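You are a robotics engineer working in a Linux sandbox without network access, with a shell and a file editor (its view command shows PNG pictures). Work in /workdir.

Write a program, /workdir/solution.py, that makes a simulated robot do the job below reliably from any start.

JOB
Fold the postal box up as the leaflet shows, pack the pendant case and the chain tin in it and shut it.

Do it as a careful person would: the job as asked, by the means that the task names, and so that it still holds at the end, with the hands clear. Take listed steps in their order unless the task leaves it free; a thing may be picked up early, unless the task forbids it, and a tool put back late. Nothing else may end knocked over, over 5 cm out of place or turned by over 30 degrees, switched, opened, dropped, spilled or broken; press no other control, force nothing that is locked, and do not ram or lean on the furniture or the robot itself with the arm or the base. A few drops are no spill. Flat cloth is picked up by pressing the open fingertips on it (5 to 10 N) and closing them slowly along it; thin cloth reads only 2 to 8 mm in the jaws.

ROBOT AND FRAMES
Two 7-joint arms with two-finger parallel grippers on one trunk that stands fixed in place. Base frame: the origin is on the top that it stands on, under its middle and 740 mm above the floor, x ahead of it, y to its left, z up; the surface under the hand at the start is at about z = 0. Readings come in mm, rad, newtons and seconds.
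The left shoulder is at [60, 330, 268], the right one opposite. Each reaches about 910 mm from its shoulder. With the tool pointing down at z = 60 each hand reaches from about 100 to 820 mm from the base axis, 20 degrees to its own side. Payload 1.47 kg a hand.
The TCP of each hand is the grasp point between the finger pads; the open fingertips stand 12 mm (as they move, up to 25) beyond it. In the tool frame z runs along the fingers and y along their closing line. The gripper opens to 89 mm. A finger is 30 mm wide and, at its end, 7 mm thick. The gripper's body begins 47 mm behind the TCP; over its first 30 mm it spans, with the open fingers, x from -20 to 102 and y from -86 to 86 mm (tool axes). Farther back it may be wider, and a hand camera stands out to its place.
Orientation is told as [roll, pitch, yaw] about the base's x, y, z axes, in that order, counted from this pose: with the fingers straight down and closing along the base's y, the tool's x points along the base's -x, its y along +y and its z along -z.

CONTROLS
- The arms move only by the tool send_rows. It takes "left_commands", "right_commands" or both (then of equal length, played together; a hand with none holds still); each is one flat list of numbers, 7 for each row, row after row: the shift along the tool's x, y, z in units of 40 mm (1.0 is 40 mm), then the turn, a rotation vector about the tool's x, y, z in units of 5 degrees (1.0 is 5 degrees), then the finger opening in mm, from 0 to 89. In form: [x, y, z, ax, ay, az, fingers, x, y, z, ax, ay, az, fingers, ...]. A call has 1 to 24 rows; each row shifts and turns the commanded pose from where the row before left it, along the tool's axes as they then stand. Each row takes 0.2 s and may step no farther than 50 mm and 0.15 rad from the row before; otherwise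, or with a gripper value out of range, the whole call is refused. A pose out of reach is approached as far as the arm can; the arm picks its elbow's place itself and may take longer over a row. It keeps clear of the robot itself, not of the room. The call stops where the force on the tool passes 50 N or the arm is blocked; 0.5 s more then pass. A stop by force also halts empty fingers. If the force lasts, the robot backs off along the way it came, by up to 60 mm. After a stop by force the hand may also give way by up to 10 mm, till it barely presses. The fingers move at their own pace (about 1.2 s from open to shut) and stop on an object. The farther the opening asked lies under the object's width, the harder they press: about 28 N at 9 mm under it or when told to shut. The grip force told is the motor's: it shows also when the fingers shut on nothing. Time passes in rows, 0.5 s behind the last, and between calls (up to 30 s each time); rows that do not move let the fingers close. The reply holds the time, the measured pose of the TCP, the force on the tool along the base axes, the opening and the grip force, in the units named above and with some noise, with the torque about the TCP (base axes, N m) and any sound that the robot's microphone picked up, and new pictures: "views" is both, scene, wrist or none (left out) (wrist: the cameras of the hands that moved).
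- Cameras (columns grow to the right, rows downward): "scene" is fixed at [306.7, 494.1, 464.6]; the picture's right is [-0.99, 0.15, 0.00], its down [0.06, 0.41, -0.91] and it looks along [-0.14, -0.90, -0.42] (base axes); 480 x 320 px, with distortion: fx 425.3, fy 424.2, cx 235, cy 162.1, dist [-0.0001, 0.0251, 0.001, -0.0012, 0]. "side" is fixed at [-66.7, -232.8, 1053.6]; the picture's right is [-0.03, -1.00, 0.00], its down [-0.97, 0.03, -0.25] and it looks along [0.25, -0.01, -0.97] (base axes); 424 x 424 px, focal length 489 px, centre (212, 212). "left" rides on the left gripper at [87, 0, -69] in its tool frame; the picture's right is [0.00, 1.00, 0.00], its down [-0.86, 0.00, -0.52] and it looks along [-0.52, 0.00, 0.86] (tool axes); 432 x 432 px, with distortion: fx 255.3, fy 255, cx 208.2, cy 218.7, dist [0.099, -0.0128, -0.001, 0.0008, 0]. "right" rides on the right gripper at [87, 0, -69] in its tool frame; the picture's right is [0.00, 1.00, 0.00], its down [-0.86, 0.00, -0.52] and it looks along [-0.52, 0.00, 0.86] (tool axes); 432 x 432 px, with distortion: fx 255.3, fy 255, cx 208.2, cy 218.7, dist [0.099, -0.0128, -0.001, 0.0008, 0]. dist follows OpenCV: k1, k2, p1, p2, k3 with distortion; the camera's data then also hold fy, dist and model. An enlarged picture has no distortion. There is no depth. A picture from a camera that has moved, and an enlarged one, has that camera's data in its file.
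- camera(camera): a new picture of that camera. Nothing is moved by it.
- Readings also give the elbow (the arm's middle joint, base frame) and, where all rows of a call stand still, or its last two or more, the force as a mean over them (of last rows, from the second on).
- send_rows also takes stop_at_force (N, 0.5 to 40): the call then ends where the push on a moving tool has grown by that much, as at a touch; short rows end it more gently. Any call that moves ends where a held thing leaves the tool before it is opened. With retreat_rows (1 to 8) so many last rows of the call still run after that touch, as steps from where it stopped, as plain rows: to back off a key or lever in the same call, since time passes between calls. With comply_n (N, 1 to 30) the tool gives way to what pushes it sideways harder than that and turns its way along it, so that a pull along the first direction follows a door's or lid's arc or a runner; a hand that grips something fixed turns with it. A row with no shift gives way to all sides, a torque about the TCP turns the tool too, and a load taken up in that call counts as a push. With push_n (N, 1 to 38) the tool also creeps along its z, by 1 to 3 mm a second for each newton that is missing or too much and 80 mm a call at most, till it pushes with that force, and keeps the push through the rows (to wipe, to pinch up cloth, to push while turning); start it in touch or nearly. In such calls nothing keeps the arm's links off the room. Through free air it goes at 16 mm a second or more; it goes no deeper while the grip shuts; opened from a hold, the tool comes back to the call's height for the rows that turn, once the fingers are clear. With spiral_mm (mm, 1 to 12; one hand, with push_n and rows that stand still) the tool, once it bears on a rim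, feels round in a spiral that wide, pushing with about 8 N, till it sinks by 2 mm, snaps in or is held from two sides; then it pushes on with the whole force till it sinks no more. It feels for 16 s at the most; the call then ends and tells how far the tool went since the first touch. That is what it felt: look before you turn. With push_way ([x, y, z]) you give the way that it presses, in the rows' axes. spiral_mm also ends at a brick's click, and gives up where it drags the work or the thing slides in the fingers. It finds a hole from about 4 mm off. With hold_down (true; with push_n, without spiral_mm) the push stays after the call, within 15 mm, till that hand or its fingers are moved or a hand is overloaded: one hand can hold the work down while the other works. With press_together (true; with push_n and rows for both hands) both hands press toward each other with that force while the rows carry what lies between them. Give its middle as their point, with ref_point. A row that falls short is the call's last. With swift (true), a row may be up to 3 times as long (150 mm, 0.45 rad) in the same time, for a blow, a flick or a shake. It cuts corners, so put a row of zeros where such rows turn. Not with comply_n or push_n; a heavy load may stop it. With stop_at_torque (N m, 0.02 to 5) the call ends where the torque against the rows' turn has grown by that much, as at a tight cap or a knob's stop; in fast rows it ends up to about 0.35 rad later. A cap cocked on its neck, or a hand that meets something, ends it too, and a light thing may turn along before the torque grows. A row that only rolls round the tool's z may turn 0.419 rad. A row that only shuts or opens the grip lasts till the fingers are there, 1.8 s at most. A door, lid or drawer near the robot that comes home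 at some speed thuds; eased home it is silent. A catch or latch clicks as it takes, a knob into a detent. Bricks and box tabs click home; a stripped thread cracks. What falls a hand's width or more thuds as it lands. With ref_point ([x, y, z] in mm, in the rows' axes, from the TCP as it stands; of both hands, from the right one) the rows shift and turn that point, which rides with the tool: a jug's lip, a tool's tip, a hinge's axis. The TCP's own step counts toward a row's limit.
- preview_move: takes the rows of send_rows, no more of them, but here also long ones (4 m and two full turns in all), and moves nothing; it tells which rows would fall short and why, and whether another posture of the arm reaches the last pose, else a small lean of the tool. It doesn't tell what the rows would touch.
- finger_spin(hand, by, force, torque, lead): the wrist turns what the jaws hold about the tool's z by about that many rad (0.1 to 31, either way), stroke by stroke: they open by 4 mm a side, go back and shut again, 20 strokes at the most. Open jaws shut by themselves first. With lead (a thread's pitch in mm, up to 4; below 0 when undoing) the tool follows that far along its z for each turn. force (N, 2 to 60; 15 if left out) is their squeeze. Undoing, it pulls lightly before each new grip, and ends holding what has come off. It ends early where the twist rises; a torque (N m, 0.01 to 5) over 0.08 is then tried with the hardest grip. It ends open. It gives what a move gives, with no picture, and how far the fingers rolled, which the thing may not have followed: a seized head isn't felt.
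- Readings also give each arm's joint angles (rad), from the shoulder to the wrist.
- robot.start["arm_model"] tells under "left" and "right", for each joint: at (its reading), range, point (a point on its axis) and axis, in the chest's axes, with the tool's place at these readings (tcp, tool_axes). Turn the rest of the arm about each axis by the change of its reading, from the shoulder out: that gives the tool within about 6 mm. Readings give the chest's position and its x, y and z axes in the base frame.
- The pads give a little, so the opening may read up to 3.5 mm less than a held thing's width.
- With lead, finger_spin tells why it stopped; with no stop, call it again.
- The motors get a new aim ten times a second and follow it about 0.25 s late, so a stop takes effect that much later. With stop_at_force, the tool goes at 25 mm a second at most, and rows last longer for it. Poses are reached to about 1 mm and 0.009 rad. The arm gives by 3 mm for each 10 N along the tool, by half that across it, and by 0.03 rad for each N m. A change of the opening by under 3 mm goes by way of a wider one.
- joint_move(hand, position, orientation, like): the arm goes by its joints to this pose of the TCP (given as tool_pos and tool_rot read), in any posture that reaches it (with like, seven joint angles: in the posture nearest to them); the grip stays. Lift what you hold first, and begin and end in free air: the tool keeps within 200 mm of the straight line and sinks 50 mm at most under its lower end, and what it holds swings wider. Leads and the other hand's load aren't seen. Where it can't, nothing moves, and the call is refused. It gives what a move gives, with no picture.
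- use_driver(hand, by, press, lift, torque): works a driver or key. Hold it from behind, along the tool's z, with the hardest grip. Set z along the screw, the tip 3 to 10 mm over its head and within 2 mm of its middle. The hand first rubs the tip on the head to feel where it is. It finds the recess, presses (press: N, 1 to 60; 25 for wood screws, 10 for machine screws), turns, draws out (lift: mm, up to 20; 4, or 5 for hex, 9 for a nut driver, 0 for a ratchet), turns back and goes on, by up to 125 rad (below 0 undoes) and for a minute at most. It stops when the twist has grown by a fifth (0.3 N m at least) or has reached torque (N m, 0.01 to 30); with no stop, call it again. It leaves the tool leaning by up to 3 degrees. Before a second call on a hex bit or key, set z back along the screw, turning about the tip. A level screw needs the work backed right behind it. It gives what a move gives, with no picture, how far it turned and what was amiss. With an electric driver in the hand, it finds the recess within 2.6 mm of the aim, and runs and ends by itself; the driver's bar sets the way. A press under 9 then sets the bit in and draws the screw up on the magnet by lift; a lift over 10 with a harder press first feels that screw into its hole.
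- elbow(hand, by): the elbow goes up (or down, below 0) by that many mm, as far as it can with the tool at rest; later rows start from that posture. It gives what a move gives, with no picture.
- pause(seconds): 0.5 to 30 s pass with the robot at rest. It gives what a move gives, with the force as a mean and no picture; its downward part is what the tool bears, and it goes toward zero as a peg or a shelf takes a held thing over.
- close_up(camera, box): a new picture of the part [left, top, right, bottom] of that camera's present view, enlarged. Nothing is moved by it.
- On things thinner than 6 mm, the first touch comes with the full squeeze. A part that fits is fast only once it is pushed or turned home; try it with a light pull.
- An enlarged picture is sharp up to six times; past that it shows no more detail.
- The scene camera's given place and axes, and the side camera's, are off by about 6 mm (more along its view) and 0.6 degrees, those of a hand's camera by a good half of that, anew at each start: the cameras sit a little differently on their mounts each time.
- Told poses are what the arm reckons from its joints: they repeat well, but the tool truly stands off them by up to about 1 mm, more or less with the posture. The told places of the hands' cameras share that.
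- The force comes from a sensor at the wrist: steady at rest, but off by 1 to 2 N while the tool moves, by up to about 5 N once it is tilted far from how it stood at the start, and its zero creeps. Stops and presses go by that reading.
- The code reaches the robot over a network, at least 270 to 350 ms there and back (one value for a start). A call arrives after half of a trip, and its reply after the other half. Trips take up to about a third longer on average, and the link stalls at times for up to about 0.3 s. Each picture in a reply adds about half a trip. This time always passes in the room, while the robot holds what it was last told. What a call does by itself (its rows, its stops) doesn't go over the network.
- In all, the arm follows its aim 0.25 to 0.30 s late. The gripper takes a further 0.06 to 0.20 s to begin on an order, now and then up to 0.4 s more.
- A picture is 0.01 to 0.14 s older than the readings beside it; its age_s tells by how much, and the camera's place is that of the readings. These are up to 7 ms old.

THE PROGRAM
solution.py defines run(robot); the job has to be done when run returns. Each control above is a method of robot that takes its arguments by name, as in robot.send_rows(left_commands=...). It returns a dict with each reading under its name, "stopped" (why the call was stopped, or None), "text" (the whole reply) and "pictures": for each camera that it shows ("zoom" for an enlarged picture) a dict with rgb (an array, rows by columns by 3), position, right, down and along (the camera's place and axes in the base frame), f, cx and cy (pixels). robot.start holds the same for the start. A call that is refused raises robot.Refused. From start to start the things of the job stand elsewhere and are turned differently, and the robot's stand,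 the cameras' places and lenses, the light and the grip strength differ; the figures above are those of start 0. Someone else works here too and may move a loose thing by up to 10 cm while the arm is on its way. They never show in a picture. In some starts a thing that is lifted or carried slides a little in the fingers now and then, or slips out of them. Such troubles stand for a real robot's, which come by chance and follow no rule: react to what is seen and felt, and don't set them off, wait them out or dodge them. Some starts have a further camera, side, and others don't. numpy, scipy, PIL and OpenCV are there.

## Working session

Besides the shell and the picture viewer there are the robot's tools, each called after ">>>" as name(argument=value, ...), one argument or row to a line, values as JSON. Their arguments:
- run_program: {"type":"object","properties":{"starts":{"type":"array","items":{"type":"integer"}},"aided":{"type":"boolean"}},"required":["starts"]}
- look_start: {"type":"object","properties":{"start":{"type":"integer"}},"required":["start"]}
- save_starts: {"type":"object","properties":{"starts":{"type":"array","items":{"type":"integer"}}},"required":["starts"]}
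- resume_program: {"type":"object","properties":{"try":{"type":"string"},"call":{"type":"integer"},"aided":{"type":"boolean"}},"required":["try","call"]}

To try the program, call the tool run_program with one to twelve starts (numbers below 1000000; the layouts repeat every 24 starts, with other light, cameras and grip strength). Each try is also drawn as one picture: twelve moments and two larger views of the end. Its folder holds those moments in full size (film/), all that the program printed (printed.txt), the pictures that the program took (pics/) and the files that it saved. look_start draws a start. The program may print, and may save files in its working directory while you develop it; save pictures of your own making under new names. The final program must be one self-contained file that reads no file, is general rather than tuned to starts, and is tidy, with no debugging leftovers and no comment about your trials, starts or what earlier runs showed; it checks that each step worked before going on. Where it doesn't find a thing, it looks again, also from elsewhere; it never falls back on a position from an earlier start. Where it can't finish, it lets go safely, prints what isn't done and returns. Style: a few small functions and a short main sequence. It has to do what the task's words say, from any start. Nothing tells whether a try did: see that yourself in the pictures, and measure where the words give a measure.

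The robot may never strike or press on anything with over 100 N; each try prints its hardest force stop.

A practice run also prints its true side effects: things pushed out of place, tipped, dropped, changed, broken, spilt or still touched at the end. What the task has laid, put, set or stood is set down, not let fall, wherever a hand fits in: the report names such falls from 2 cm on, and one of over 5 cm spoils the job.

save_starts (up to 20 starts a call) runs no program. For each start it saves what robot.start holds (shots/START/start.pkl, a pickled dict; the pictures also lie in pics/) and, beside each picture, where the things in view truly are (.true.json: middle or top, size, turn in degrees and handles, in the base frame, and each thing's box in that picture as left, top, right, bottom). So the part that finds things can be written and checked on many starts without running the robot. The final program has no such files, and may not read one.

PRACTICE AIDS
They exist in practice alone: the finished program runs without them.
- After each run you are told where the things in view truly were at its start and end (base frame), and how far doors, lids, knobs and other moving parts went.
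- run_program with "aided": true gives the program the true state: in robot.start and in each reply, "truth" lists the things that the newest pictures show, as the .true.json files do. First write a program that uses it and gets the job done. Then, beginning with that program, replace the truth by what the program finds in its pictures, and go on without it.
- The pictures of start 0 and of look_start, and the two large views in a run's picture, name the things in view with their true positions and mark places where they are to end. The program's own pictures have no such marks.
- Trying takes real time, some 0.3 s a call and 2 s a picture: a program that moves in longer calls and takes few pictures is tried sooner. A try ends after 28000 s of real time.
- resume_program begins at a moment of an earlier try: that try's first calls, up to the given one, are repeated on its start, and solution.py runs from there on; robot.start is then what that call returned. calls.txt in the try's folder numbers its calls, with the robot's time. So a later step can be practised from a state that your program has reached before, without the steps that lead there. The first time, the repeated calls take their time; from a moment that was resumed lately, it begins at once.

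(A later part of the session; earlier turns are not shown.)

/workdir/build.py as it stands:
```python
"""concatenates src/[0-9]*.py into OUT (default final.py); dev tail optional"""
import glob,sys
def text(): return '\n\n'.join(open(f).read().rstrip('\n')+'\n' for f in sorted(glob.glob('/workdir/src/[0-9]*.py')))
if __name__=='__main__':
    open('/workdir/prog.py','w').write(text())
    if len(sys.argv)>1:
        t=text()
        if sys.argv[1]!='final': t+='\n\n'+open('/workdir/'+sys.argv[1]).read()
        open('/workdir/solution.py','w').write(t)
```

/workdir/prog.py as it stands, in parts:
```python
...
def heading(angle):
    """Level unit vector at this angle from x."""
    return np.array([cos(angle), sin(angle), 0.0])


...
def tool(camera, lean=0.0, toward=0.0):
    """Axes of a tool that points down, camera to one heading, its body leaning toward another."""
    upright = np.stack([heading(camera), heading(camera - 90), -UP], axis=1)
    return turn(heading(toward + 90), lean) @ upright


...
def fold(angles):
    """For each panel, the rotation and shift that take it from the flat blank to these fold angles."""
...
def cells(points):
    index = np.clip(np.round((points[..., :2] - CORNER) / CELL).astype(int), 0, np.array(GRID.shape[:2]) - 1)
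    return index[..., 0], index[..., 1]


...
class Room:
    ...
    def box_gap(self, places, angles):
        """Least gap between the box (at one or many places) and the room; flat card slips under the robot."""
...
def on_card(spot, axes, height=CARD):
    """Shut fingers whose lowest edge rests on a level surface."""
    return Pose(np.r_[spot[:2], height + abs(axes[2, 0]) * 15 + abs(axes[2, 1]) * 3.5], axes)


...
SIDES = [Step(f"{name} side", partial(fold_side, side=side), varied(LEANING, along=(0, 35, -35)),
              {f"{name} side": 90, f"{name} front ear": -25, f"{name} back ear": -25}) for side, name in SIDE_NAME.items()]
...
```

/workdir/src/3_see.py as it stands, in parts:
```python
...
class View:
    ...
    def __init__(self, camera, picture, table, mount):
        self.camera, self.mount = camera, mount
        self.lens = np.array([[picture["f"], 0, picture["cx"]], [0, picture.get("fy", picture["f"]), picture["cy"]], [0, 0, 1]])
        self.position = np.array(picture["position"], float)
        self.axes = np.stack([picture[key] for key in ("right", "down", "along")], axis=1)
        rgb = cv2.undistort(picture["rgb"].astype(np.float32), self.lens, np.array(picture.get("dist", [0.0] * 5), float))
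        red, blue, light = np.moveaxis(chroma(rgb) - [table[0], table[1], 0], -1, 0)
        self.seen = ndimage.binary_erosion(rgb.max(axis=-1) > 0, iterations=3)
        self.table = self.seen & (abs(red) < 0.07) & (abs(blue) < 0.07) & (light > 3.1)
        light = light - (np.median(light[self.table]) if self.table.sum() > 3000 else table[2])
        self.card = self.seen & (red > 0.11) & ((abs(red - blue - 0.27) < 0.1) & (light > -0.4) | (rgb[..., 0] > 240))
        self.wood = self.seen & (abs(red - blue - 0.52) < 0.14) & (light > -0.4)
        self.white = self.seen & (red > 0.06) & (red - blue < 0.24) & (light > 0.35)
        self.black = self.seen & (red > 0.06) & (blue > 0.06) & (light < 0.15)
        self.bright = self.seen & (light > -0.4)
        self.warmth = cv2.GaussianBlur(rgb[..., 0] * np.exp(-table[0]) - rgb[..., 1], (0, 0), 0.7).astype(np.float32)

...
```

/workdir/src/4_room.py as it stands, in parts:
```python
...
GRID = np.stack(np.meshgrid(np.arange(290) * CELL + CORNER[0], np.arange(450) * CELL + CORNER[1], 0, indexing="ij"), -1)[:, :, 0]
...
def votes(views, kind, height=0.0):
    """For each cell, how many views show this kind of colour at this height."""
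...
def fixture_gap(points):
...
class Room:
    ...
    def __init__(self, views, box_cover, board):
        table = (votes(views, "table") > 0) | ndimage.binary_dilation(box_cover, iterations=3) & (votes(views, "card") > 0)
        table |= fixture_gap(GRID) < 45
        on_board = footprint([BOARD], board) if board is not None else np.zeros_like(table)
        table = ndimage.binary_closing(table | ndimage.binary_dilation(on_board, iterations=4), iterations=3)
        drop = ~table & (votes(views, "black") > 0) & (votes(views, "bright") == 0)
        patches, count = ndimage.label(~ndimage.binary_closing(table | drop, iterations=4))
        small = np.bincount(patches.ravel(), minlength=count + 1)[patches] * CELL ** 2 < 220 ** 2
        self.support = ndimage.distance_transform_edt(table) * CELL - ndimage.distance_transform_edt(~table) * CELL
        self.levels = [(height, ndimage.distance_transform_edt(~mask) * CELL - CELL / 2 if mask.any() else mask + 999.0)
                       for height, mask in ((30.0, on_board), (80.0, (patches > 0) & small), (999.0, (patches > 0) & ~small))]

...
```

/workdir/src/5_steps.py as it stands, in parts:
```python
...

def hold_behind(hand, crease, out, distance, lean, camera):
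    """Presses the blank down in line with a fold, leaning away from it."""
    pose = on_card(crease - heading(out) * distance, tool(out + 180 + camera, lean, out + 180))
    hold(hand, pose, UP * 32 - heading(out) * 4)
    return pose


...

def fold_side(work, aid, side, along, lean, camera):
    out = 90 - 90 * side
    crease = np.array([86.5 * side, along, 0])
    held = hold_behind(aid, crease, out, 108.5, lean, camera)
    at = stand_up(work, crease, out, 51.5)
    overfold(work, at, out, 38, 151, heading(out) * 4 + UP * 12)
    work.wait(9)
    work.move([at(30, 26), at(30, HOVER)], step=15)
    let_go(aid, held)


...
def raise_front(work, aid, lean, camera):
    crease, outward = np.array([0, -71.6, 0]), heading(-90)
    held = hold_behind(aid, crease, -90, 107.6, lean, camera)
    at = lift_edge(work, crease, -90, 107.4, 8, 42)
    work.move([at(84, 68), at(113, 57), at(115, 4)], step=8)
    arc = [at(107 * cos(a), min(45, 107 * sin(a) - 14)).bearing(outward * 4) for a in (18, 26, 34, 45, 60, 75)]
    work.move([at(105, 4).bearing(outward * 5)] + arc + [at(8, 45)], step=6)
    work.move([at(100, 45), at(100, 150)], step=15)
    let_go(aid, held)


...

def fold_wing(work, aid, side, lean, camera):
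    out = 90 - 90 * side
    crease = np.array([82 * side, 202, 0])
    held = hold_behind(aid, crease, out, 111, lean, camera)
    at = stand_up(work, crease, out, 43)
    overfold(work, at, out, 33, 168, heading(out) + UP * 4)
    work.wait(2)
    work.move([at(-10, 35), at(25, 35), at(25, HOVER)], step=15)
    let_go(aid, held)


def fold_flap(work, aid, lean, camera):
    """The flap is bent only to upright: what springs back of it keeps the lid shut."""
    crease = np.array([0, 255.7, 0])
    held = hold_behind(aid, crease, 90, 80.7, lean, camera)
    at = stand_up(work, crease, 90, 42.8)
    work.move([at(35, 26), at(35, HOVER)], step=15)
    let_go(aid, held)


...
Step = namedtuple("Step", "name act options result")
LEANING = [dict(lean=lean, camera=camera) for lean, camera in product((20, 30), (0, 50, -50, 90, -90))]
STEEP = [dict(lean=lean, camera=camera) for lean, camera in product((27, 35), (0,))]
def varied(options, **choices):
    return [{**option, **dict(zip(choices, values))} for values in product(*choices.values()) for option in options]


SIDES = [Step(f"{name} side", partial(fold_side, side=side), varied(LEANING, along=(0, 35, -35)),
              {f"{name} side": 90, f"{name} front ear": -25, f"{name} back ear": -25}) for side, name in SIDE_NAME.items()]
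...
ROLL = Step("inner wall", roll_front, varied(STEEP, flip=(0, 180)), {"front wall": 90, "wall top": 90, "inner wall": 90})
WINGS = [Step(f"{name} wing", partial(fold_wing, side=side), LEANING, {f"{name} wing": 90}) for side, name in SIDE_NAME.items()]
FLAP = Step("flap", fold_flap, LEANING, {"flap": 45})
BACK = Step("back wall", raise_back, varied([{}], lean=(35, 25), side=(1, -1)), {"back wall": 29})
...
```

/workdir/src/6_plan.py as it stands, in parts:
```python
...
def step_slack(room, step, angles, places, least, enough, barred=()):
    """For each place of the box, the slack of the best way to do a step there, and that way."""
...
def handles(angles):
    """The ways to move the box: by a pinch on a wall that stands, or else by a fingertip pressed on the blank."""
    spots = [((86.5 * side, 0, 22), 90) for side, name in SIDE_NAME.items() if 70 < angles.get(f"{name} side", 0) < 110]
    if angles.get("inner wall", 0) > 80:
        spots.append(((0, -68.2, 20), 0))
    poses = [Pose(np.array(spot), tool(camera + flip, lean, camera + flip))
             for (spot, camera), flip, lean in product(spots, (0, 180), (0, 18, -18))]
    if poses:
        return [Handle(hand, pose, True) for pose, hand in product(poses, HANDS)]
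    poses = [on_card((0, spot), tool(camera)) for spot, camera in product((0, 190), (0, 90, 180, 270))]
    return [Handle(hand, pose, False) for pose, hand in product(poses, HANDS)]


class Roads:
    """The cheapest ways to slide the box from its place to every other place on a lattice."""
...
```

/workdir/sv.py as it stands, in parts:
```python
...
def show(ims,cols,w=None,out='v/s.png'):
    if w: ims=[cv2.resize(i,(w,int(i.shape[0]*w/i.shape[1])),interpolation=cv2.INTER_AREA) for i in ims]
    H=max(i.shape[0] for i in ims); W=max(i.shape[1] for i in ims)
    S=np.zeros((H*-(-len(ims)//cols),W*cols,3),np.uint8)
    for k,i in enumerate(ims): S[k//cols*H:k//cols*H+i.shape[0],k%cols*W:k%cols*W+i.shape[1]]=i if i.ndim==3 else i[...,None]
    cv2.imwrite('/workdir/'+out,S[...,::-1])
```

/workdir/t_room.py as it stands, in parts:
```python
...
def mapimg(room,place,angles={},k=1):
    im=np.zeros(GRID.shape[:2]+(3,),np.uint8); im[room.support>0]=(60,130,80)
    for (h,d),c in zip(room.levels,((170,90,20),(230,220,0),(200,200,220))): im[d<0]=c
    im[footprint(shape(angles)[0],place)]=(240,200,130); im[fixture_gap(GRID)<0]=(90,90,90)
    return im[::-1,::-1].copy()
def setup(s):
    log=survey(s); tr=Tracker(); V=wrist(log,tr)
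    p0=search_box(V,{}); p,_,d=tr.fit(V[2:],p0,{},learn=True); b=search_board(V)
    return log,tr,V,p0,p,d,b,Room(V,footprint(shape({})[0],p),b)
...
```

```bash
cd /workdir && python3 - <<'EOF'
s=open('src/3_see.py').read()
s=s.replace("        self.bright = self.seen","        self.gaudy = self.seen & (red - blue > 1.0) & (light > -0.5)\n        self.bright = self.seen")
open('src/3_see.py','w').write(s)
s=open('src/4_room.py').read()
s=s.replace("""        patches, count = ndimage.label(~ndimage.binary_closing(table | drop, iterations=4))
""","""        behind_robot = (fixture_gap(GRID) < 140) & (GRID[..., 0] < 60) & (votes(views, "gaudy") == 0)
        patches, count = ndimage.label(~ndimage.binary_closing(table | drop | behind_robot, iterations=4))
""")
open('src/4_room.py','w').write(s)
EOF
python3 build.py; export OMP_NUM_THREADS=1 OPENBLAS_NUM_THREADS=1; timeout 570 python3 t_plan.py 0 1 2 3 5 6 7 8 9 10 11
```

```text
0 3 s STUCK ['right side', 'left side']
2 5 s STUCK ['right side', 'left side']
1 30 s 
   drag[('l', 33)]->[244. 469. -79.] m14 c661 (0+0s) ls:l18 
   shift[('l', 25)]->[284. 449. 108.] m14 c865 (1+2s) rs:l27 
   shift[('l', 10)]->[284. 389. 176.] m14 c473 (2+5s) lfe:l39 lbe:r27 
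   shift[('l', 10), ('l', 14)]->[264. 349. 371.] m14 c1031 (2+3s) rbe:l30 rfe:r18 fw:r28 iw:r16 
   shift[('l', 13)]->[144. 169. 641.] m14 c610 (5+2s) rw:r29 lw:l22 
   shift[('r', 13)]->[324. 229. 731.] m14 c602 (4+1s) flap:l23 bw:l26 lid:l22 le:l82
3 35 s 
   drag[('l', 30)]->[276. 376. -77.] m14 c703 (1+1s) rs:r28 ls:l24 
   shift[('l', 6)]->[356. 396. -47.] m14 c415 (2+8s) rfe:r35 rbe:l27 
   shift[('l', 27)]->[236. 216. 118.] m14 c1012 (2+4s) lfe:l24 lbe:r21 fw:l26 iw:l15 
   shift[('l', 14)]->[496. 396. 455.] m14 c597 (5+2s) lw:r33 rw:l23 
   shift[('l', 15)]->[316. 176. 725.] m14 c679 (5+1s) flap:l22 bw:l26 lid:l26 le:l82
5 29 s 
   drag[('l', 26)]->[306. 349. -62.] m14 c631 (1+1s) rs:r20 ls:l18 rfe:r22 
   shift[('l', 16)]->[246. 369. 186.] m14 c889 (2+6s) lbe:r37 lfe:l30 
   shift[('l', 13), ('l', 12)]->[266. 349. 373.] m14 c1048 (2+2s) rbe:l28 fw:r44 iw:r27 
   shift[('l', 13)]->[506. 429. 463.] m14 c642 (5+2s) lw:r36 rw:l23 
   shift[('l', 16)]->[306. 189. 726.] m14 c723 (5+1s) flap:l22 bw:l23 lid:l16 le:l82
6 38 s 
   drag[('l', 45)]->[347. 440. -89.] m3 c828 (0+0s) ls:l9 
   shift[('l', 5)]->[307. 400. -67.] m14 c419 (1+2s) rs:r31 
   shift[('l', 10)]->[247. 320.  -7.] m14 c504 (2+5s) rbe:l25 rfe:r24 
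   shift[('l', 20)]->[327. 420. 136.] m14 c772 (2+3s) lbe:r23 lfe:l17 
   shift[('l', 3)]->[367. 420. 136.] m14 c280 (2+1s) fw:l24 iw:l15 
   shift[('l', 8)]->[507. 420. 466.] m14 c429 (4+2s) lw:r26 rw:l22 
   shift[('l', 14)]->[327. 240. 548.] m14 c692 (4+1s) flap:r19 bw:r18 
   shift[('r', 27)]->[307.  80. 721.] m14 c921 (6+1s) lid:l20 le:l88
7 32 s 
   drag[('l', 24)]->[234. 369. -54.] m3 c523 (0+1s) rs:r6 
   shift[('r', 19)]->[294. 129.  81.] m14 c770 (2+4s) ls:r36 lfe:r23 lbe:r18 
   shift[('l', 11)]->[274. 329. 374.] m14 c548 (3+4s) rbe:l27 rfe:r26 fw:r36 iw:r25 
   shift[('r', 34)]->[ 374. -331.  711.] m14 c980 (6+2s) flap:l28 rw:r25 lw:l20 
   shift[('r', 23)]->[334. 109. 726.] m14 c714 (6+1s) bw:l27 lid:l24 le:l88
8 32 s 
   drag[('l', 32)]->[263. 402. -55.] m14 c632 (0+0s) ls:l15 
   shift[('l', 19), ('l', 9)]->[283. 442. 110.] m14 c1373 (1+2s) rs:l25 
   shift[('l', 9)]->[283. 402. 170.] m14 c444 (2+5s) lfe:l30 lbe:r26 
   shift[('l', 9), ('l', 15)]->[243. 362. 365.] m14 c1066 (2+3s) rfe:r37 rbe:l26 fw:r24 
   shift[('l', 8)]->[303. 222. 372.] m14 c412 (3+1s) iw:r17 flap:l16 
   shift[('r', 14)]->[183. 142. 635.] m14 c642 (4+1s) rw:r34 lw:l25 
   shift[('r', 13)]->[303. 142. 725.] m14 c596 (4+1s) bw:l25 lid:l22 le:l82
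10 0 s STUCK ['right side', 'left side']
9 28 s 
   drag[('l', 33)]->[ 300.  390. -113.] m14 c618 (0+1s) ls:l21 
   shift[('l', 24)]->[280.  10.  97.] m14 c975 (2+4s) rs:l22 rfe:r26 rbe:r24 lbe:l16 lfe:l10 
   shift[('l', 21)]->[280. 410. 194.] m14 c779 (3+1s) fw:l16 iw:l15 flap:r30 rw:r15 
   shift[('l', 26)]->[320. -10. 374.] m14 c955 (5+1s) lw:r16 bw:l33 
   shift[('r', 3)]->[340.  30. 719.] m14 c306 (8+1s) lid:l23 le:l94
11 29 s ls:r9 
   shift[('r', 17)]->[272.  18.  92.] m14 c718 (2+3s) rs:l18 rbe:r19 rfe:r17 
   shift[('l', 12)]->[252. 238. 122.] m14 c566 (3+4s) lbe:r20 lfe:l15 fw:l23 iw:l19 
   shift[('l', 13)]->[232. 458. 212.] m14 c595 (6+2s) rw:r34 lw:l27 
   shift[('l', 23)]->[312. 138. 362.] m14 c983 (5+1s) flap:l21 bw:l21 lid:l21 le:l83
```

```bash
cd /workdir && python3 - <<'EOF'
s=open('src/6_plan.py').read()
s=s.replace("""    poses = [on_card((0, spot), tool(camera)) for spot, camera in product((0, 190), (0, 90, 180, 270))]
""","""    spots = (0, 0), (0, 190), (0, -115), (65, 0), (-65, 0)
    poses = [on_card(spot, tool(camera, lean, camera)) for spot, camera, lean in product(spots, (0, 90, 180, 270), (0, 22))]
""")
open('src/6_plan.py','w').write(s)
EOF
python3 build.py; export OMP_NUM_THREADS=1 OPENBLAS_NUM_THREADS=1; cat > t_dbg.py <<'EOF'
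from t_plan import *
ims=[]
for s in map(int,sys.argv[1:]):
    log,tr,V,p0,place,d,b,room=setup(s); t=time.time()
    roads=Roads(room,place,{},3); im=mapimg(room,place); ok=np.isfinite(roads.cost)
    print(s,place,room.box_gap(place,{}),len(ok),ok.sum(),time.time()-t)
    def dot(P,c):
        i,j=cells(P); im[::-1,::-1][i,j]=c
    dot(roads.places,(255,0,0)); dot(roads.places[ok],(0,0,255))
    for st in SIDES:
        sl,_=step_slack(room,st,{},roads.places,3,25); print(st.name,(sl>=3).sum(),(sl[ok]>=3).sum(),sl[ok].max())
        for d in ((4,0,0),(0,4,0),(4,4,0)): dot(roads.places[sl>=3]+d,(255,255,255) if st is SIDES[0] else (0,255,255))
    ims.append(cv2.resize(im[20:260,40:410],None,fx=2,fy=2,interpolation=cv2.INTER_NEAREST))
show(ims,2)
EOF
python3 t_dbg.py 0 2 10 7
```

```text
0 [ 124. -169. -100.] 22.331050121192877 468 468 0.6577296257019043
right side 0 0 -63.46439191188412
left side 0 0 -56.473586611693946
2 [136. 157. 114.] 2.0 2093 1684 1.6294701099395752
right side 0 0 -45.84871455099521
left side 35 35 20.396078054371138
10 [207. 288.  -1.] 102.0768946500615 562 562 0.6366004943847656
right side 2 2 5.220142244137605
left side 10 10 12.00393133153753
7 [184. 139. -54.] 10.0 692 629 0.7159020900726318
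right side 34 4 5.576705133328419
left side 1 1 5.120680244069309
```

View /workdir/v/s.png

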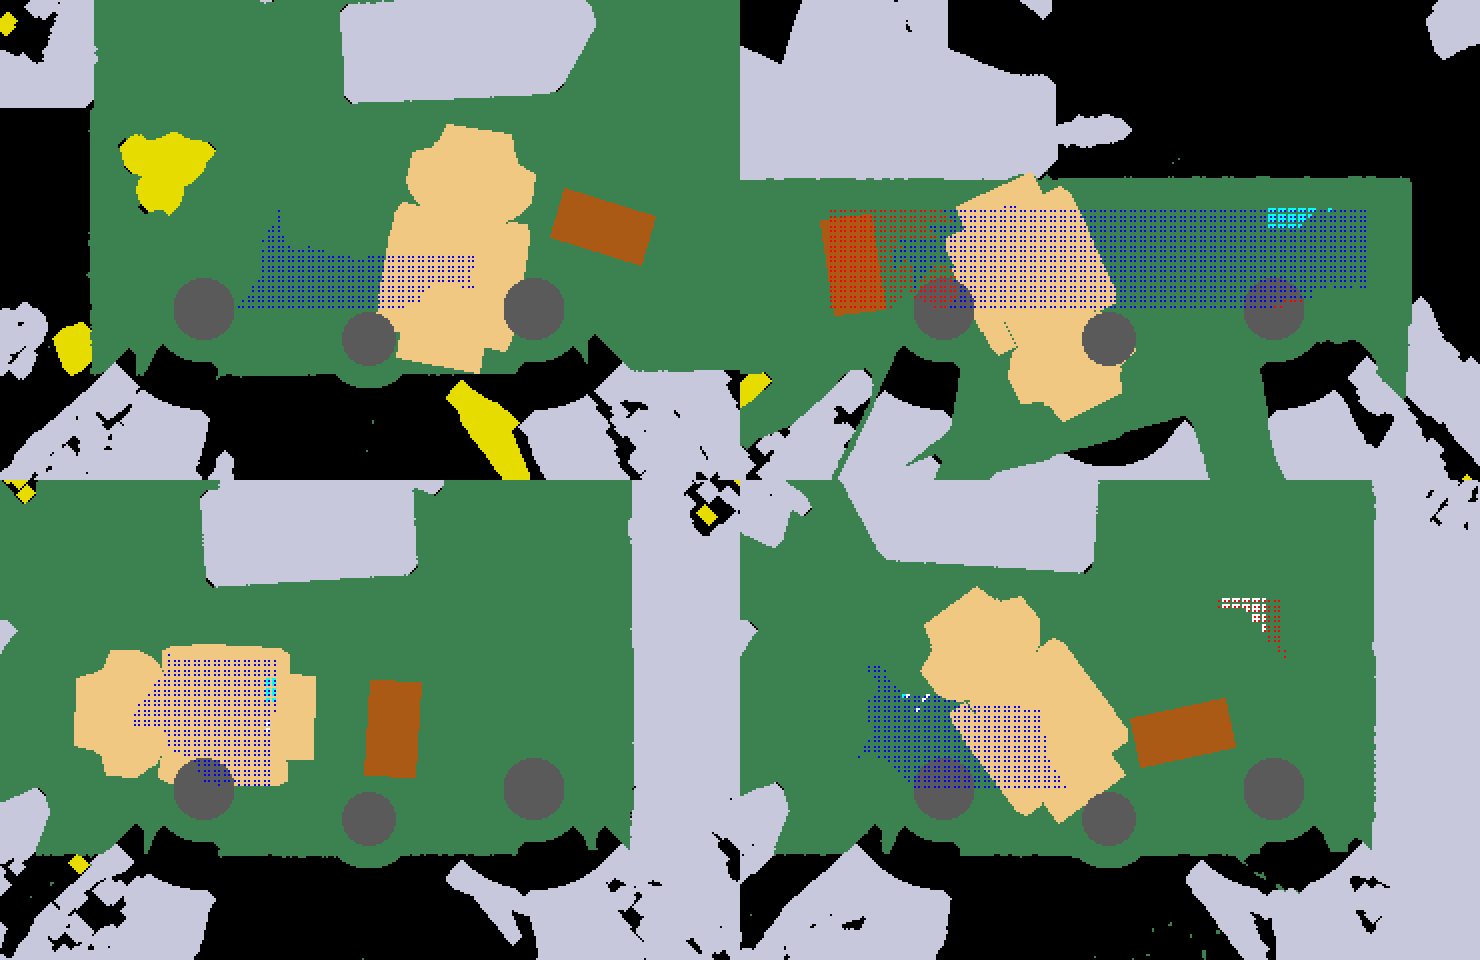

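```bash
cd /workdir && python3 - <<'EOF'
s=open('src/5_steps.py').read()
s=s.replace('''def hold_behind(hand, crease, out, distance, lean, camera):
    """Presses the blank down in line with a fold, leaning away from it."""
    pose = on_card(crease - heading(out) * distance, tool(out + 180 + camera, lean, out + 180))
''','''def hold_behind(hand, crease, out, distance, lean, toward, camera):
    """Presses the blank down in line with a fold; the headings count from the one away from the fold."""
    pose = on_card(crease - heading(out) * distance, tool(out + 180 + camera, lean, out + 180 + toward))
''')
s=s.replace("def fold_side(work, aid, side, along, lean, camera):","def fold_side(work, aid, side, along, **holding):").replace("hold_behind(aid, crease, out, 108.5, lean, camera)","hold_behind(aid, crease, out, **holding)")
s=s.replace("def fold_wing(work, aid, side, lean, camera):","def fold_wing(work, aid, side, **holding):").replace("hold_behind(aid, crease, out, 111, lean, camera)","hold_behind(aid, crease, out, **holding)")
s=s.replace("def fold_flap(work, aid, lean, camera):","def fold_flap(work, aid, **holding):").replace("hold_behind(aid, crease, 90, 80.7, lean, camera)","hold_behind(aid, crease, 90, **holding)")
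s=s.replace("107.6, lean, camera)","107.6, lean, 0, camera)")
a=s.index("LEANING = "); b=s.index("STEEP =")
s=s[:a]+s[b:]
s=s.replace("\n\nSIDES = ","""

def holds(*distances):
    leans = [dict(lean=lean, toward=toward) for lean, toward in ((20, 0), (0, 0), (22, 45), (22, -45), (25, 85), (25, -85), (32, 0))]
    return varied(leans, distance=distances, camera=(0, 45, -45, 90, -90, 130, -130))


SIDES = """)
s=s.replace("varied(LEANING, along=(0, 35, -35))","varied(holds(108, 130), along=(0, 35, -35))").replace("side=side), LEANING,","side=side), holds(110, 128),").replace("fold_flap, LEANING","fold_flap, holds(80, 100)")
open('src/5_steps.py','w').write(s)
s=open('src/4_room.py').read()
s=s.replace('(votes(views, "black") > 0) & (votes(views, "bright") == 0)','(votes(views, "black") > votes(views, "grey"))')
s=s.replace("iterations=4), iterations=3)","iterations=4), iterations=2)").replace("behind_robot, iterations=4))","behind_robot, iterations=2))")
open('src/4_room.py','w').write(s)
s=open('src/3_see.py').read()
s=s.replace("        self.bright = self.seen & (light > -0.4)\n","        self.grey = self.seen & (light > -0.4) & (blue < 0.09)\n")
s=s.replace("(red > 0.06) & (blue > 0.06) & (light < 0.15)","(red > 0.06) & (blue > 0.085) & (light < 0.15)")
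open('src/3_see.py','w').write(s)
EOF
python3 build.py; export OMP_NUM_THREADS=1 OPENBLAS_NUM_THREADS=1; sed -i 's/^show(ims,2)/show(ims,3,500)/' t_dbg.py; time python3 t_dbg.py 0 2 10 7 6 1 8 4 9
```

```text
0 [ 124. -169. -100.] 23.298221281347036 469 469 0.782578706741333
right side 0 0 -30.157117326795166
left side 79 79 28.131500428062147
2 [136. 157. 114.] 66.0 941 941 1.3298556804656982
right side 0 0 -6.599912539292603
left side 575 575 38.67111821329505
10 [207. 288.  -1.] 102.0768946500615 547 547 0.677790641784668
right side 12 12 9.115262289474014
left side 18 18 15.518021074455845
7 [184. 139. -54.] 10.0 685 622 0.7253234386444092
right side 201 169 36.88025964787661
left side 26 26 22.040403563971523
6 [127. 140. -89.] 22.0 747 495 0.6880917549133301
right side 0 0 -52.915832558970315
left side 117 25 14.319795966202115
1 [144. 159. -79.] 6.0 782 532 0.7378273010253906
right side 46 46 20.787742684386245
left side 63 55 29.486587015083785
8 [193. 132. -55.] 3.6568542494923806 794 630 0.8249900341033936
right side 229 159 34.79929720244928
left side 45 45 23.833865064796623
4 [173. 145. -87.] 22.0 725 524 0.6659777164459229
right side 68 68 17.17466338405947
left side 43 12 17.67895070439974
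9 [ 160.  140. -113.] 30.0 677 677 0.6615872383117676
right side 0 0 -7.789017750998497
left side 59 59 32.0
real	1m7.699s
user	1m6.331s
sys	0m0.621s
```

View /workdir/v/s.png

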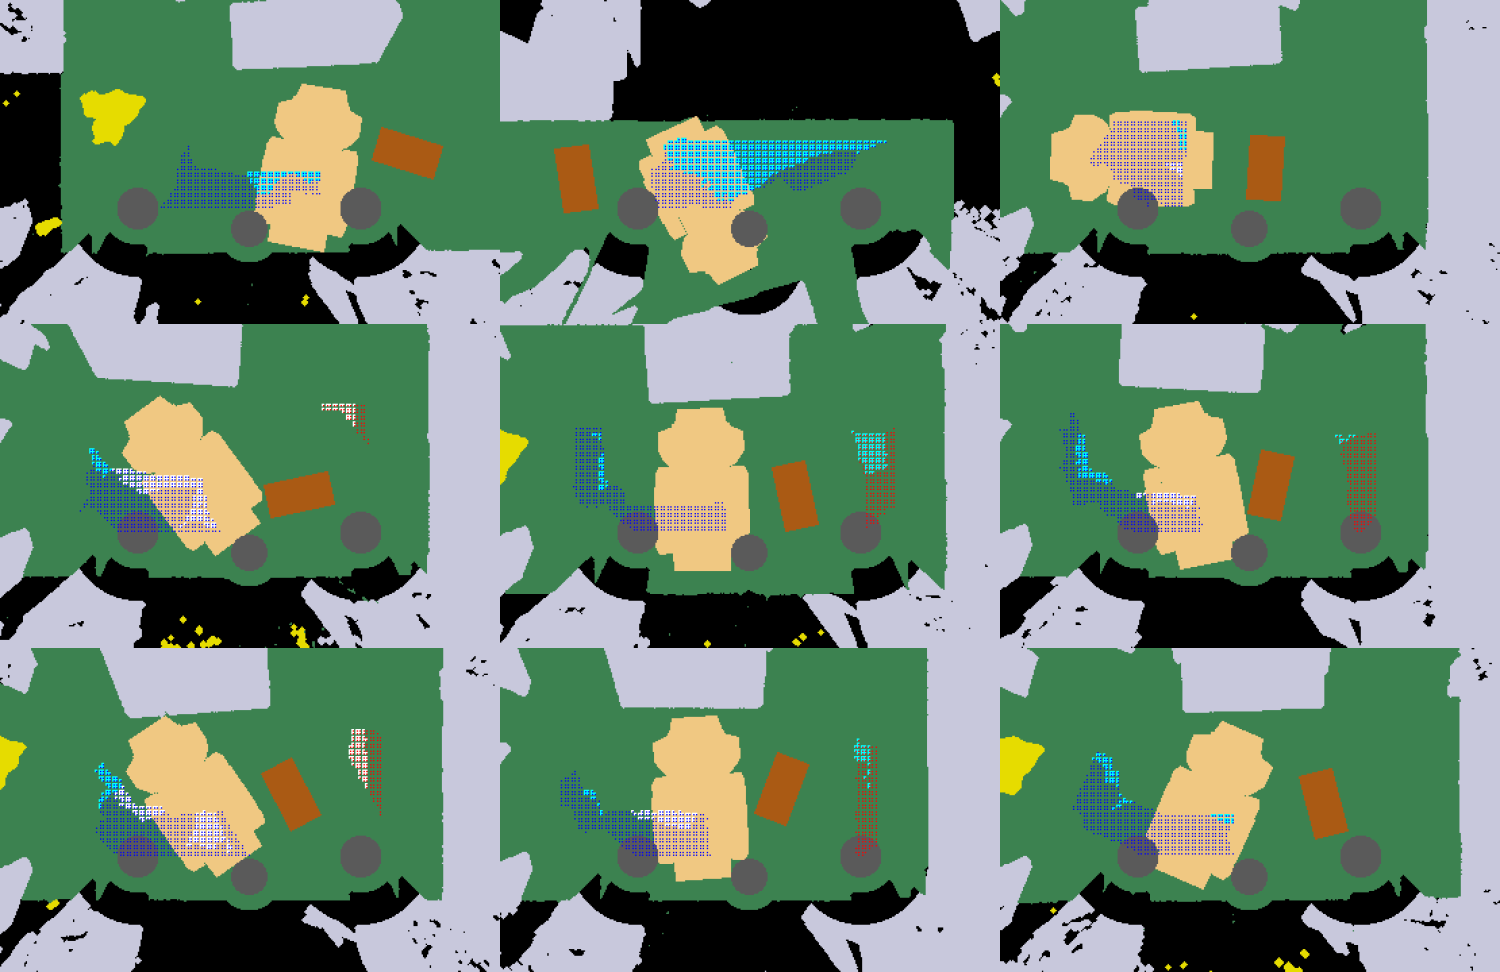

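```bash
cd /workdir; ls; wc -l src/*.py; cat build.py; cat src/1_arm.py src/2_box.py
```

```text
__pycache__
build.py
carve.pkl
carve.py
carve2.py
comp.py
dry.py
g.py
geo.py
lay.py
lib0.py
ortho.py
ov.py
pics
pl.py
prog.py
proto19.py
rec.py
resume.txt
runs
shots
solution.py
sph.py
src
start0
sv.py
t_dbg.py
t_plan.py
t_room.py
t_see.py
t_survey.py
tools.py
v
  182 src/1_arm.py
   77 src/2_box.py
  146 src/3_see.py
  110 src/4_room.py
  319 src/5_steps.py
  238 src/6_plan.py
 1072 total
"""concatenates src/[0-9]*.py into OUT (default final.py); dev tail optional"""
import glob,sys
def text(): return '\n\n'.join(open(f).read().rstrip('\n')+'\n' for f in sorted(glob.glob('/workdir/src/[0-9]*.py')))
if __name__=='__main__':
    open('/workdir/prog.py','w').write(text())
    if len(sys.argv)>1:
        t=text()
        if sys.argv[1]!='final': t+='\n\n'+open('/workdir/'+sys.argv[1]).read()
        open('/workdir/solution.py','w').write(t)
"""Folds a postal box, packs the pendant case and the chain tin in it, and shuts it.

The hand cameras map the table and follow the box. Each fold is written once, in the frame of the
box, and is first sketched against the map to choose the hands and a place where both have room.
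Lengths are in mm and forces in N; angles are in degrees, except those of the joints.
"""
from collections import namedtuple
from functools import lru_cache, partial
from itertools import product

import cv2
import numpy as np
from scipy import ndimage, sparse
from scipy.sparse.csgraph import dijkstra
from scipy.spatial.transform import Rotation

HANDS = ("left", "right")
OTHER = {"left": "right", "right": "left"}
UP = np.array([0.0, 0.0, 1.0])


class Failure(Exception):
    """The job cannot go on."""


class Upset(Exception):
    """A step met something unforeseen and has to begin anew."""


# ---------------------------------------------------------------- geometry

def sin(angle):
    return np.sin(np.radians(angle))


def cos(angle):
    return np.cos(np.radians(angle))


def heading(angle):
    """Level unit vector at this angle from x."""
    return np.array([cos(angle), sin(angle), 0.0])


def unit(vectors):
    return vectors / np.maximum(np.linalg.norm(vectors, axis=-1, keepdims=True), 1e-9)


def turn(axis, angle):
    """Rotation matrices about one axis by one or many angles."""
    cross = np.cross(np.eye(3), axis)
    angle = np.asarray(angle, float)[..., None, None]
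    return np.eye(3) + sin(angle) * cross + (1 - cos(angle)) * (cross @ cross)


def to_base(place, points):
    """Points of a frame at place (x, y, yaw) in the base frame; either may be many."""
    place = np.asarray(place, float)
    shift = place * [1, 1, 0]
    return points @ np.swapaxes(turn(UP, place[..., 2]), -1, -2) + shift[..., None, :]


def tool(camera, lean=0.0, toward=0.0):
    """Axes of a tool that points down, camera to one heading, its body leaning toward another."""
    upright = np.stack([heading(camera), heading(camera - 90), -UP], axis=1)
    return turn(heading(toward + 90), lean) @ upright


def tip_length(grip):
    """How far the fingertips stand beyond the TCP at this opening."""
    return np.interp(grip, [0, 20, 30, 45, 60, 70, 80, 89], [24.6, 25.4, 25, 23.8, 21, 18.8, 15.8, 12.4])


class Pose(namedtuple("Pose", "tip axes grip load", defaults=(0.0, (0.0, 0.0, 0.0)))):
    """Where the fingertips are, the tool's axes, the opening, and the force that the tool bears."""

    @property
    def tcp(self):
        return self.tip - self.axes[..., 2] * tip_length(self.grip)

    def moved(self, shift):
        return self._replace(tip=self.tip + shift, load=np.zeros(3))

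    def bearing(self, load):
        return self._replace(load=np.asarray(load, float))

    def opened(self, grip):
        shift = self.axes[..., 2] * (tip_length(grip) - tip_length(self.grip))
        return self._replace(tip=self.tip + shift, grip=grip)

    def seen_from(self, place):
        """This pose of a frame at place (one or many) in the base frame."""
        spin = turn(UP, np.asarray(place, float)[..., 2])
        tip = to_base(place, np.asarray(self.tip, float)[None])[..., 0, :]
        return Pose(tip, spin @ self.axes, self.grip, spin @ self.load)


# ---------------------------------------------------------------- kinematics

SHOULDER = {"left": np.array([60.0, 330.0, 268.0]), "right": np.array([60.0, -330.0, 268.0])}
SENSE = {"left": np.array([-1, 1, -1, 1, -1, 1, -1]), "right": np.ones(7)}
LINKS = np.array([[0, 0, 0], [0, 0, 293], [52.5, 0, 0], [-77.5, 0, 342.5], [0, 0, 0], [-76, 0, 97], [0, 0, 150]])
JOINT_AXES = np.eye(3)[[2, 1, 2, 1, 2, 1, 2]]
JOINT_GIVE = np.array([0.5, 0.9, 1.5, 1.1, 0.8, 1.6, 0.0]) * 1e-6
TOOL_FLIP = np.diag([-1.0, -1.0, 1.0])
TOOL_DOWN = np.diag([-1.0, 1.0, -1.0])

# Balls that cover the arm: link, centre (mirrored in y) and radius.
ARM_BALLS = [(0, 0, 62, -5, 54), (1, 0, 60, 70, 52), (1, 0, 0, 150, 52), (2, 0, 0, -80, 50), (2, 48, 46, -5, 50),
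             (3, -40, 52, 50, 45), (3, -72, 22, 105, 45), (3, -77, 0, 160, 43), (4, 0, 0, -125, 43),
             (4, 0, 22, -70, 40), (4, 0, 40, -8, 45), (5, -35, 0, 0, 47), (5, -76, 0, 0, 44), (5, -76, 0, 50, 43)]
ARM_BALLS = np.array(sorted({(k, x, side * y, z, r) for k, x, y, z, r in ARM_BALLS for side in (1, -1)}))
ARM_PARTS = len(ARM_BALLS)
UPPER_ARM = int((ARM_BALLS[:, 0] < 3).sum())


def hand_balls(grip):
    """Balls that cover the gripper and its camera, in the tool frame."""
    half, tip = grip / 2, tip_length(grip)
    pairs = [(0, half + 2, tip - 15, 16), (0, half + 10, tip - 42, 18), (0, max(33, half + 22), -40, 21),
             (11, 27, -70, 28), (-11, 27, -70, 28)]
    singles = [(0, 0, -105, 42), (0, 0, -140, 42), (-38, 0, -100, 23), (58, 0, -102, 18), (91, 0, -80, 26)]
    return np.array([(x, side * y, z, r) for x, y, z, r in pairs for side in (1, -1)] + singles)


def link_frames(hand, joints):
    """Origin and axes of each link, and last of the tool, for one or many postures."""
    angles = np.degrees(joints) * SENSE[hand]
    origin, axes, frames = np.broadcast_to(SHOULDER[hand], angles.shape[:-1] + (3,)), np.eye(3), []
    for k in range(7):
        axes = axes @ turn(JOINT_AXES[k], angles[..., k])
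        frames.append((origin, axes))
        origin = origin + axes @ LINKS[k]
    return frames + [(origin, axes @ TOOL_FLIP)]


def body(hand, joints, grip):
    """Centres and radii of the balls that cover an arm and its hand."""
    groups = [ARM_BALLS[ARM_BALLS[:, 0] == k, 1:] for k in range(7)] + [hand_balls(grip)]
    centres = [origin[..., None, :] + balls[:, :3] @ np.swapaxes(axes, -1, -2)
               for (origin, axes), balls in zip(link_frames(hand, joints), groups)]
    return np.concatenate(centres, axis=-2), np.concatenate(groups)[:, 3]


def gaps_between(one, other):
    """Gap between each ball of one body and each of another."""
    (a, a_size), (b, b_size) = one, other
    square = (a * a).sum(-1)[..., None] + (b * b).sum(-1)[..., None, :] - 2 * a @ np.swapaxes(b, -1, -2)
    return np.sqrt(np.maximum(square, 0)) - a_size[:, None] - b_size


def solve(hand, pose):
    """Joints that reach a pose (one or many) with the elbow up, and how many rad they have to spare."""
    upper, lower = np.hypot(52.5, 293), np.hypot(77.5, 342.5)
    along = pose.axes[..., 2]
    hub = pose.tcp - 247 * along - SHOULDER[hand]
    forearm = unit(hub * [1, 1, 0])
    for _ in range(10):
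        offset = unit(forearm - along * (forearm * along).sum(-1, keepdims=True))
        x, y, z = np.moveaxis(hub - 76 * offset, -1, 0)
        stretch = (x * x + y * y + z * z - upper ** 2 - lower ** 2) / (2 * upper * lower)
        bend = np.arccos(np.clip(stretch, -1, 1))
        q1 = np.arctan2(y, x)
        q2 = np.arctan2(np.hypot(x, y), z) - np.arctan2(lower * np.sin(bend), upper + lower * np.cos(bend)) - 0.1773
        q4 = bend + 0.3998
        forearm = np.stack([np.sin(q2 + q4) * np.cos(q1), np.sin(q2 + q4) * np.sin(q1), np.cos(q2 + q4)], -1)
    elbow_axis = np.stack([-np.sin(q1), np.cos(q1), 0 * q1], -1)
    wrist_axis = unit(np.cross(forearm, along))
    q5 = np.arctan2((np.cross(elbow_axis, wrist_axis) * forearm).sum(-1), (elbow_axis * wrist_axis).sum(-1))
    q6 = np.arccos(np.clip((forearm * along).sum(-1), -1, 1))
    q7 = np.arctan2(-(pose.axes[..., 0] * wrist_axis).sum(-1), (pose.axes[..., 0] * offset).sum(-1))
    settled = np.where((offset * np.cross(along, wrist_axis)).sum(-1) > 0.9998, 1, -1)
    spare = np.min([2.4 - abs(q1), 3.1 - q4, bend - 0.4, 1.7 - abs(q5), q6 - 0.27, 2.85 - abs(q7), settled], axis=0)
    return np.stack([q1, q2, 0 * q1, q4, q5, q6, q7], -1) * SENSE[hand], spare


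def compliance(hand, joints):
    """How many mm the fingertips give for each N."""
    *frames, (tcp, axes) = link_frames(hand, joints)
    tip = tcp + 25 * axes[:, 2]
    arms = np.array([np.cross(frame @ axis, tip - origin) for (origin, frame), axis in zip(frames, JOINT_AXES)])
    return 0.12 * np.eye(3) + 0.16 * np.outer(axes[:, 2], axes[:, 2]) + arms.T * JOINT_GIVE @ arms
# ---------------------------------------------------------------- the box

# The box frame stands under the middle of the floor, x to the right side and y toward the lid.
# A panel hangs on its parent by a crease that lies `start` from that middle toward the heading `out`.
Panel = namedtuple("Panel", "parent out start outline")
CARD = 3.0
WALL_TOP = 54.6


def mirrored(half):
    return half + [(-x, y) for x, y in half[::-1]]


def cut_out():
    """The panels of the flat blank, each after its parent."""
    panels = {
        "floor": Panel(None, 0, 0, mirrored([(86.5, -71.6), (86.5, 71.6)])),
        "front wall": Panel("floor", -90, 71.6, mirrored([(88, -71.6), (88, -123.2)])),
        "wall top": Panel("front wall", -90, 123.2, mirrored([(84, -123.2), (84, -130)])),
        "inner wall": Panel("wall top", -90, 130, mirrored([(84, -130), (81.5, -179)])),
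        "back wall": Panel("floor", 90, 71.6, mirrored([(86.5, 71.6), (86.5, 122.6)])),
        "lid": Panel("back wall", 90, 122.6, mirrored([(82.5, 122.6), (82.5, 255.7)])),
        "flap": Panel("lid", 90, 255.7, mirrored([(77.5, 255.7), (65.5, 298.5)])),
    }
    side = np.array([(86.5, -68.5), (138, -68.5), (138, 68.5), (86.5, 68.5)])
    ear = np.array([(89.8, 68.3), (136, 68.3), (136, 107), (126, 127), (89.8, 127)])
    wing = np.array([(82, 128), (98, 135), (112, 152), (125, 174), (125, 231), (82, 247.5)])
    for name, across, out in (("right", 1, 0), ("left", -1, 180)):
        panels[f"{name} side"] = Panel("floor", out, 86.5, side * [across, 1])
        panels[f"{name} front ear"] = Panel(f"{name} side", -90, 68.3, ear * [across, -1])
        panels[f"{name} back ear"] = Panel(f"{name} side", 90, 68.3, ear * [across, 1])
        panels[f"{name} wing"] = Panel("lid", out, 82, wing * [across, 1])
    return panels


PANELS = cut_out()


def fold(angles):
    """For each panel, the rotation and shift that take it from the flat blank to these fold angles."""
    moves = {None: (np.eye(3), np.zeros(3))}
    for name, panel in PANELS.items():
        spin, shift = moves[panel.parent]
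        own = turn(heading(panel.out - 90), angles.get(name, 0.0))
        crease = heading(panel.out) * panel.start + UP * CARD / 2
        moves[name] = spin @ own, shift + spin @ (crease - own @ crease)
    return moves


@lru_cache(None)
def flat_rim(name, spacing):
    """Corners of a flat panel in its mid plane, and points along its rim with their directions."""
    corners = np.array([(x, y, CARD / 2) for x, y in PANELS[name].outline])
    points, directions = [], []
    for start, end in zip(corners, np.roll(corners, -1, axis=0)):
        count = int(np.ceil(np.linalg.norm(end - start) / spacing))
        points += [start + (end - start) * (k + 0.5) / count for k in range(count)]
        directions += [unit(end - start)] * count
    return corners, np.array(points), np.array(directions)


def shape(angles, spacing=8):
    """The folded box: corners by panel, and rim points with their directions and panel normals."""
    moves, corners, points, directions, normals = fold(angles), [], [], [], []
    for name in PANELS:
        (spin, shift), (flat_corners, rim, along) = moves[name], flat_rim(name, spacing)
        corners.append(flat_corners @ spin.T + shift)
        points.append(rim @ spin.T + shift)
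        directions.append(along @ spin.T)
        normals.append(np.tile(spin[:, 2], (len(rim), 1)))
    return corners, np.vstack(points), np.vstack(directions), np.vstack(normals)


def box_points(angles):
    """A few hundred points that outline the folded box."""
    corners, rim, _, _ = shape(angles, 30)
    return np.vstack(corners + [rim])
```

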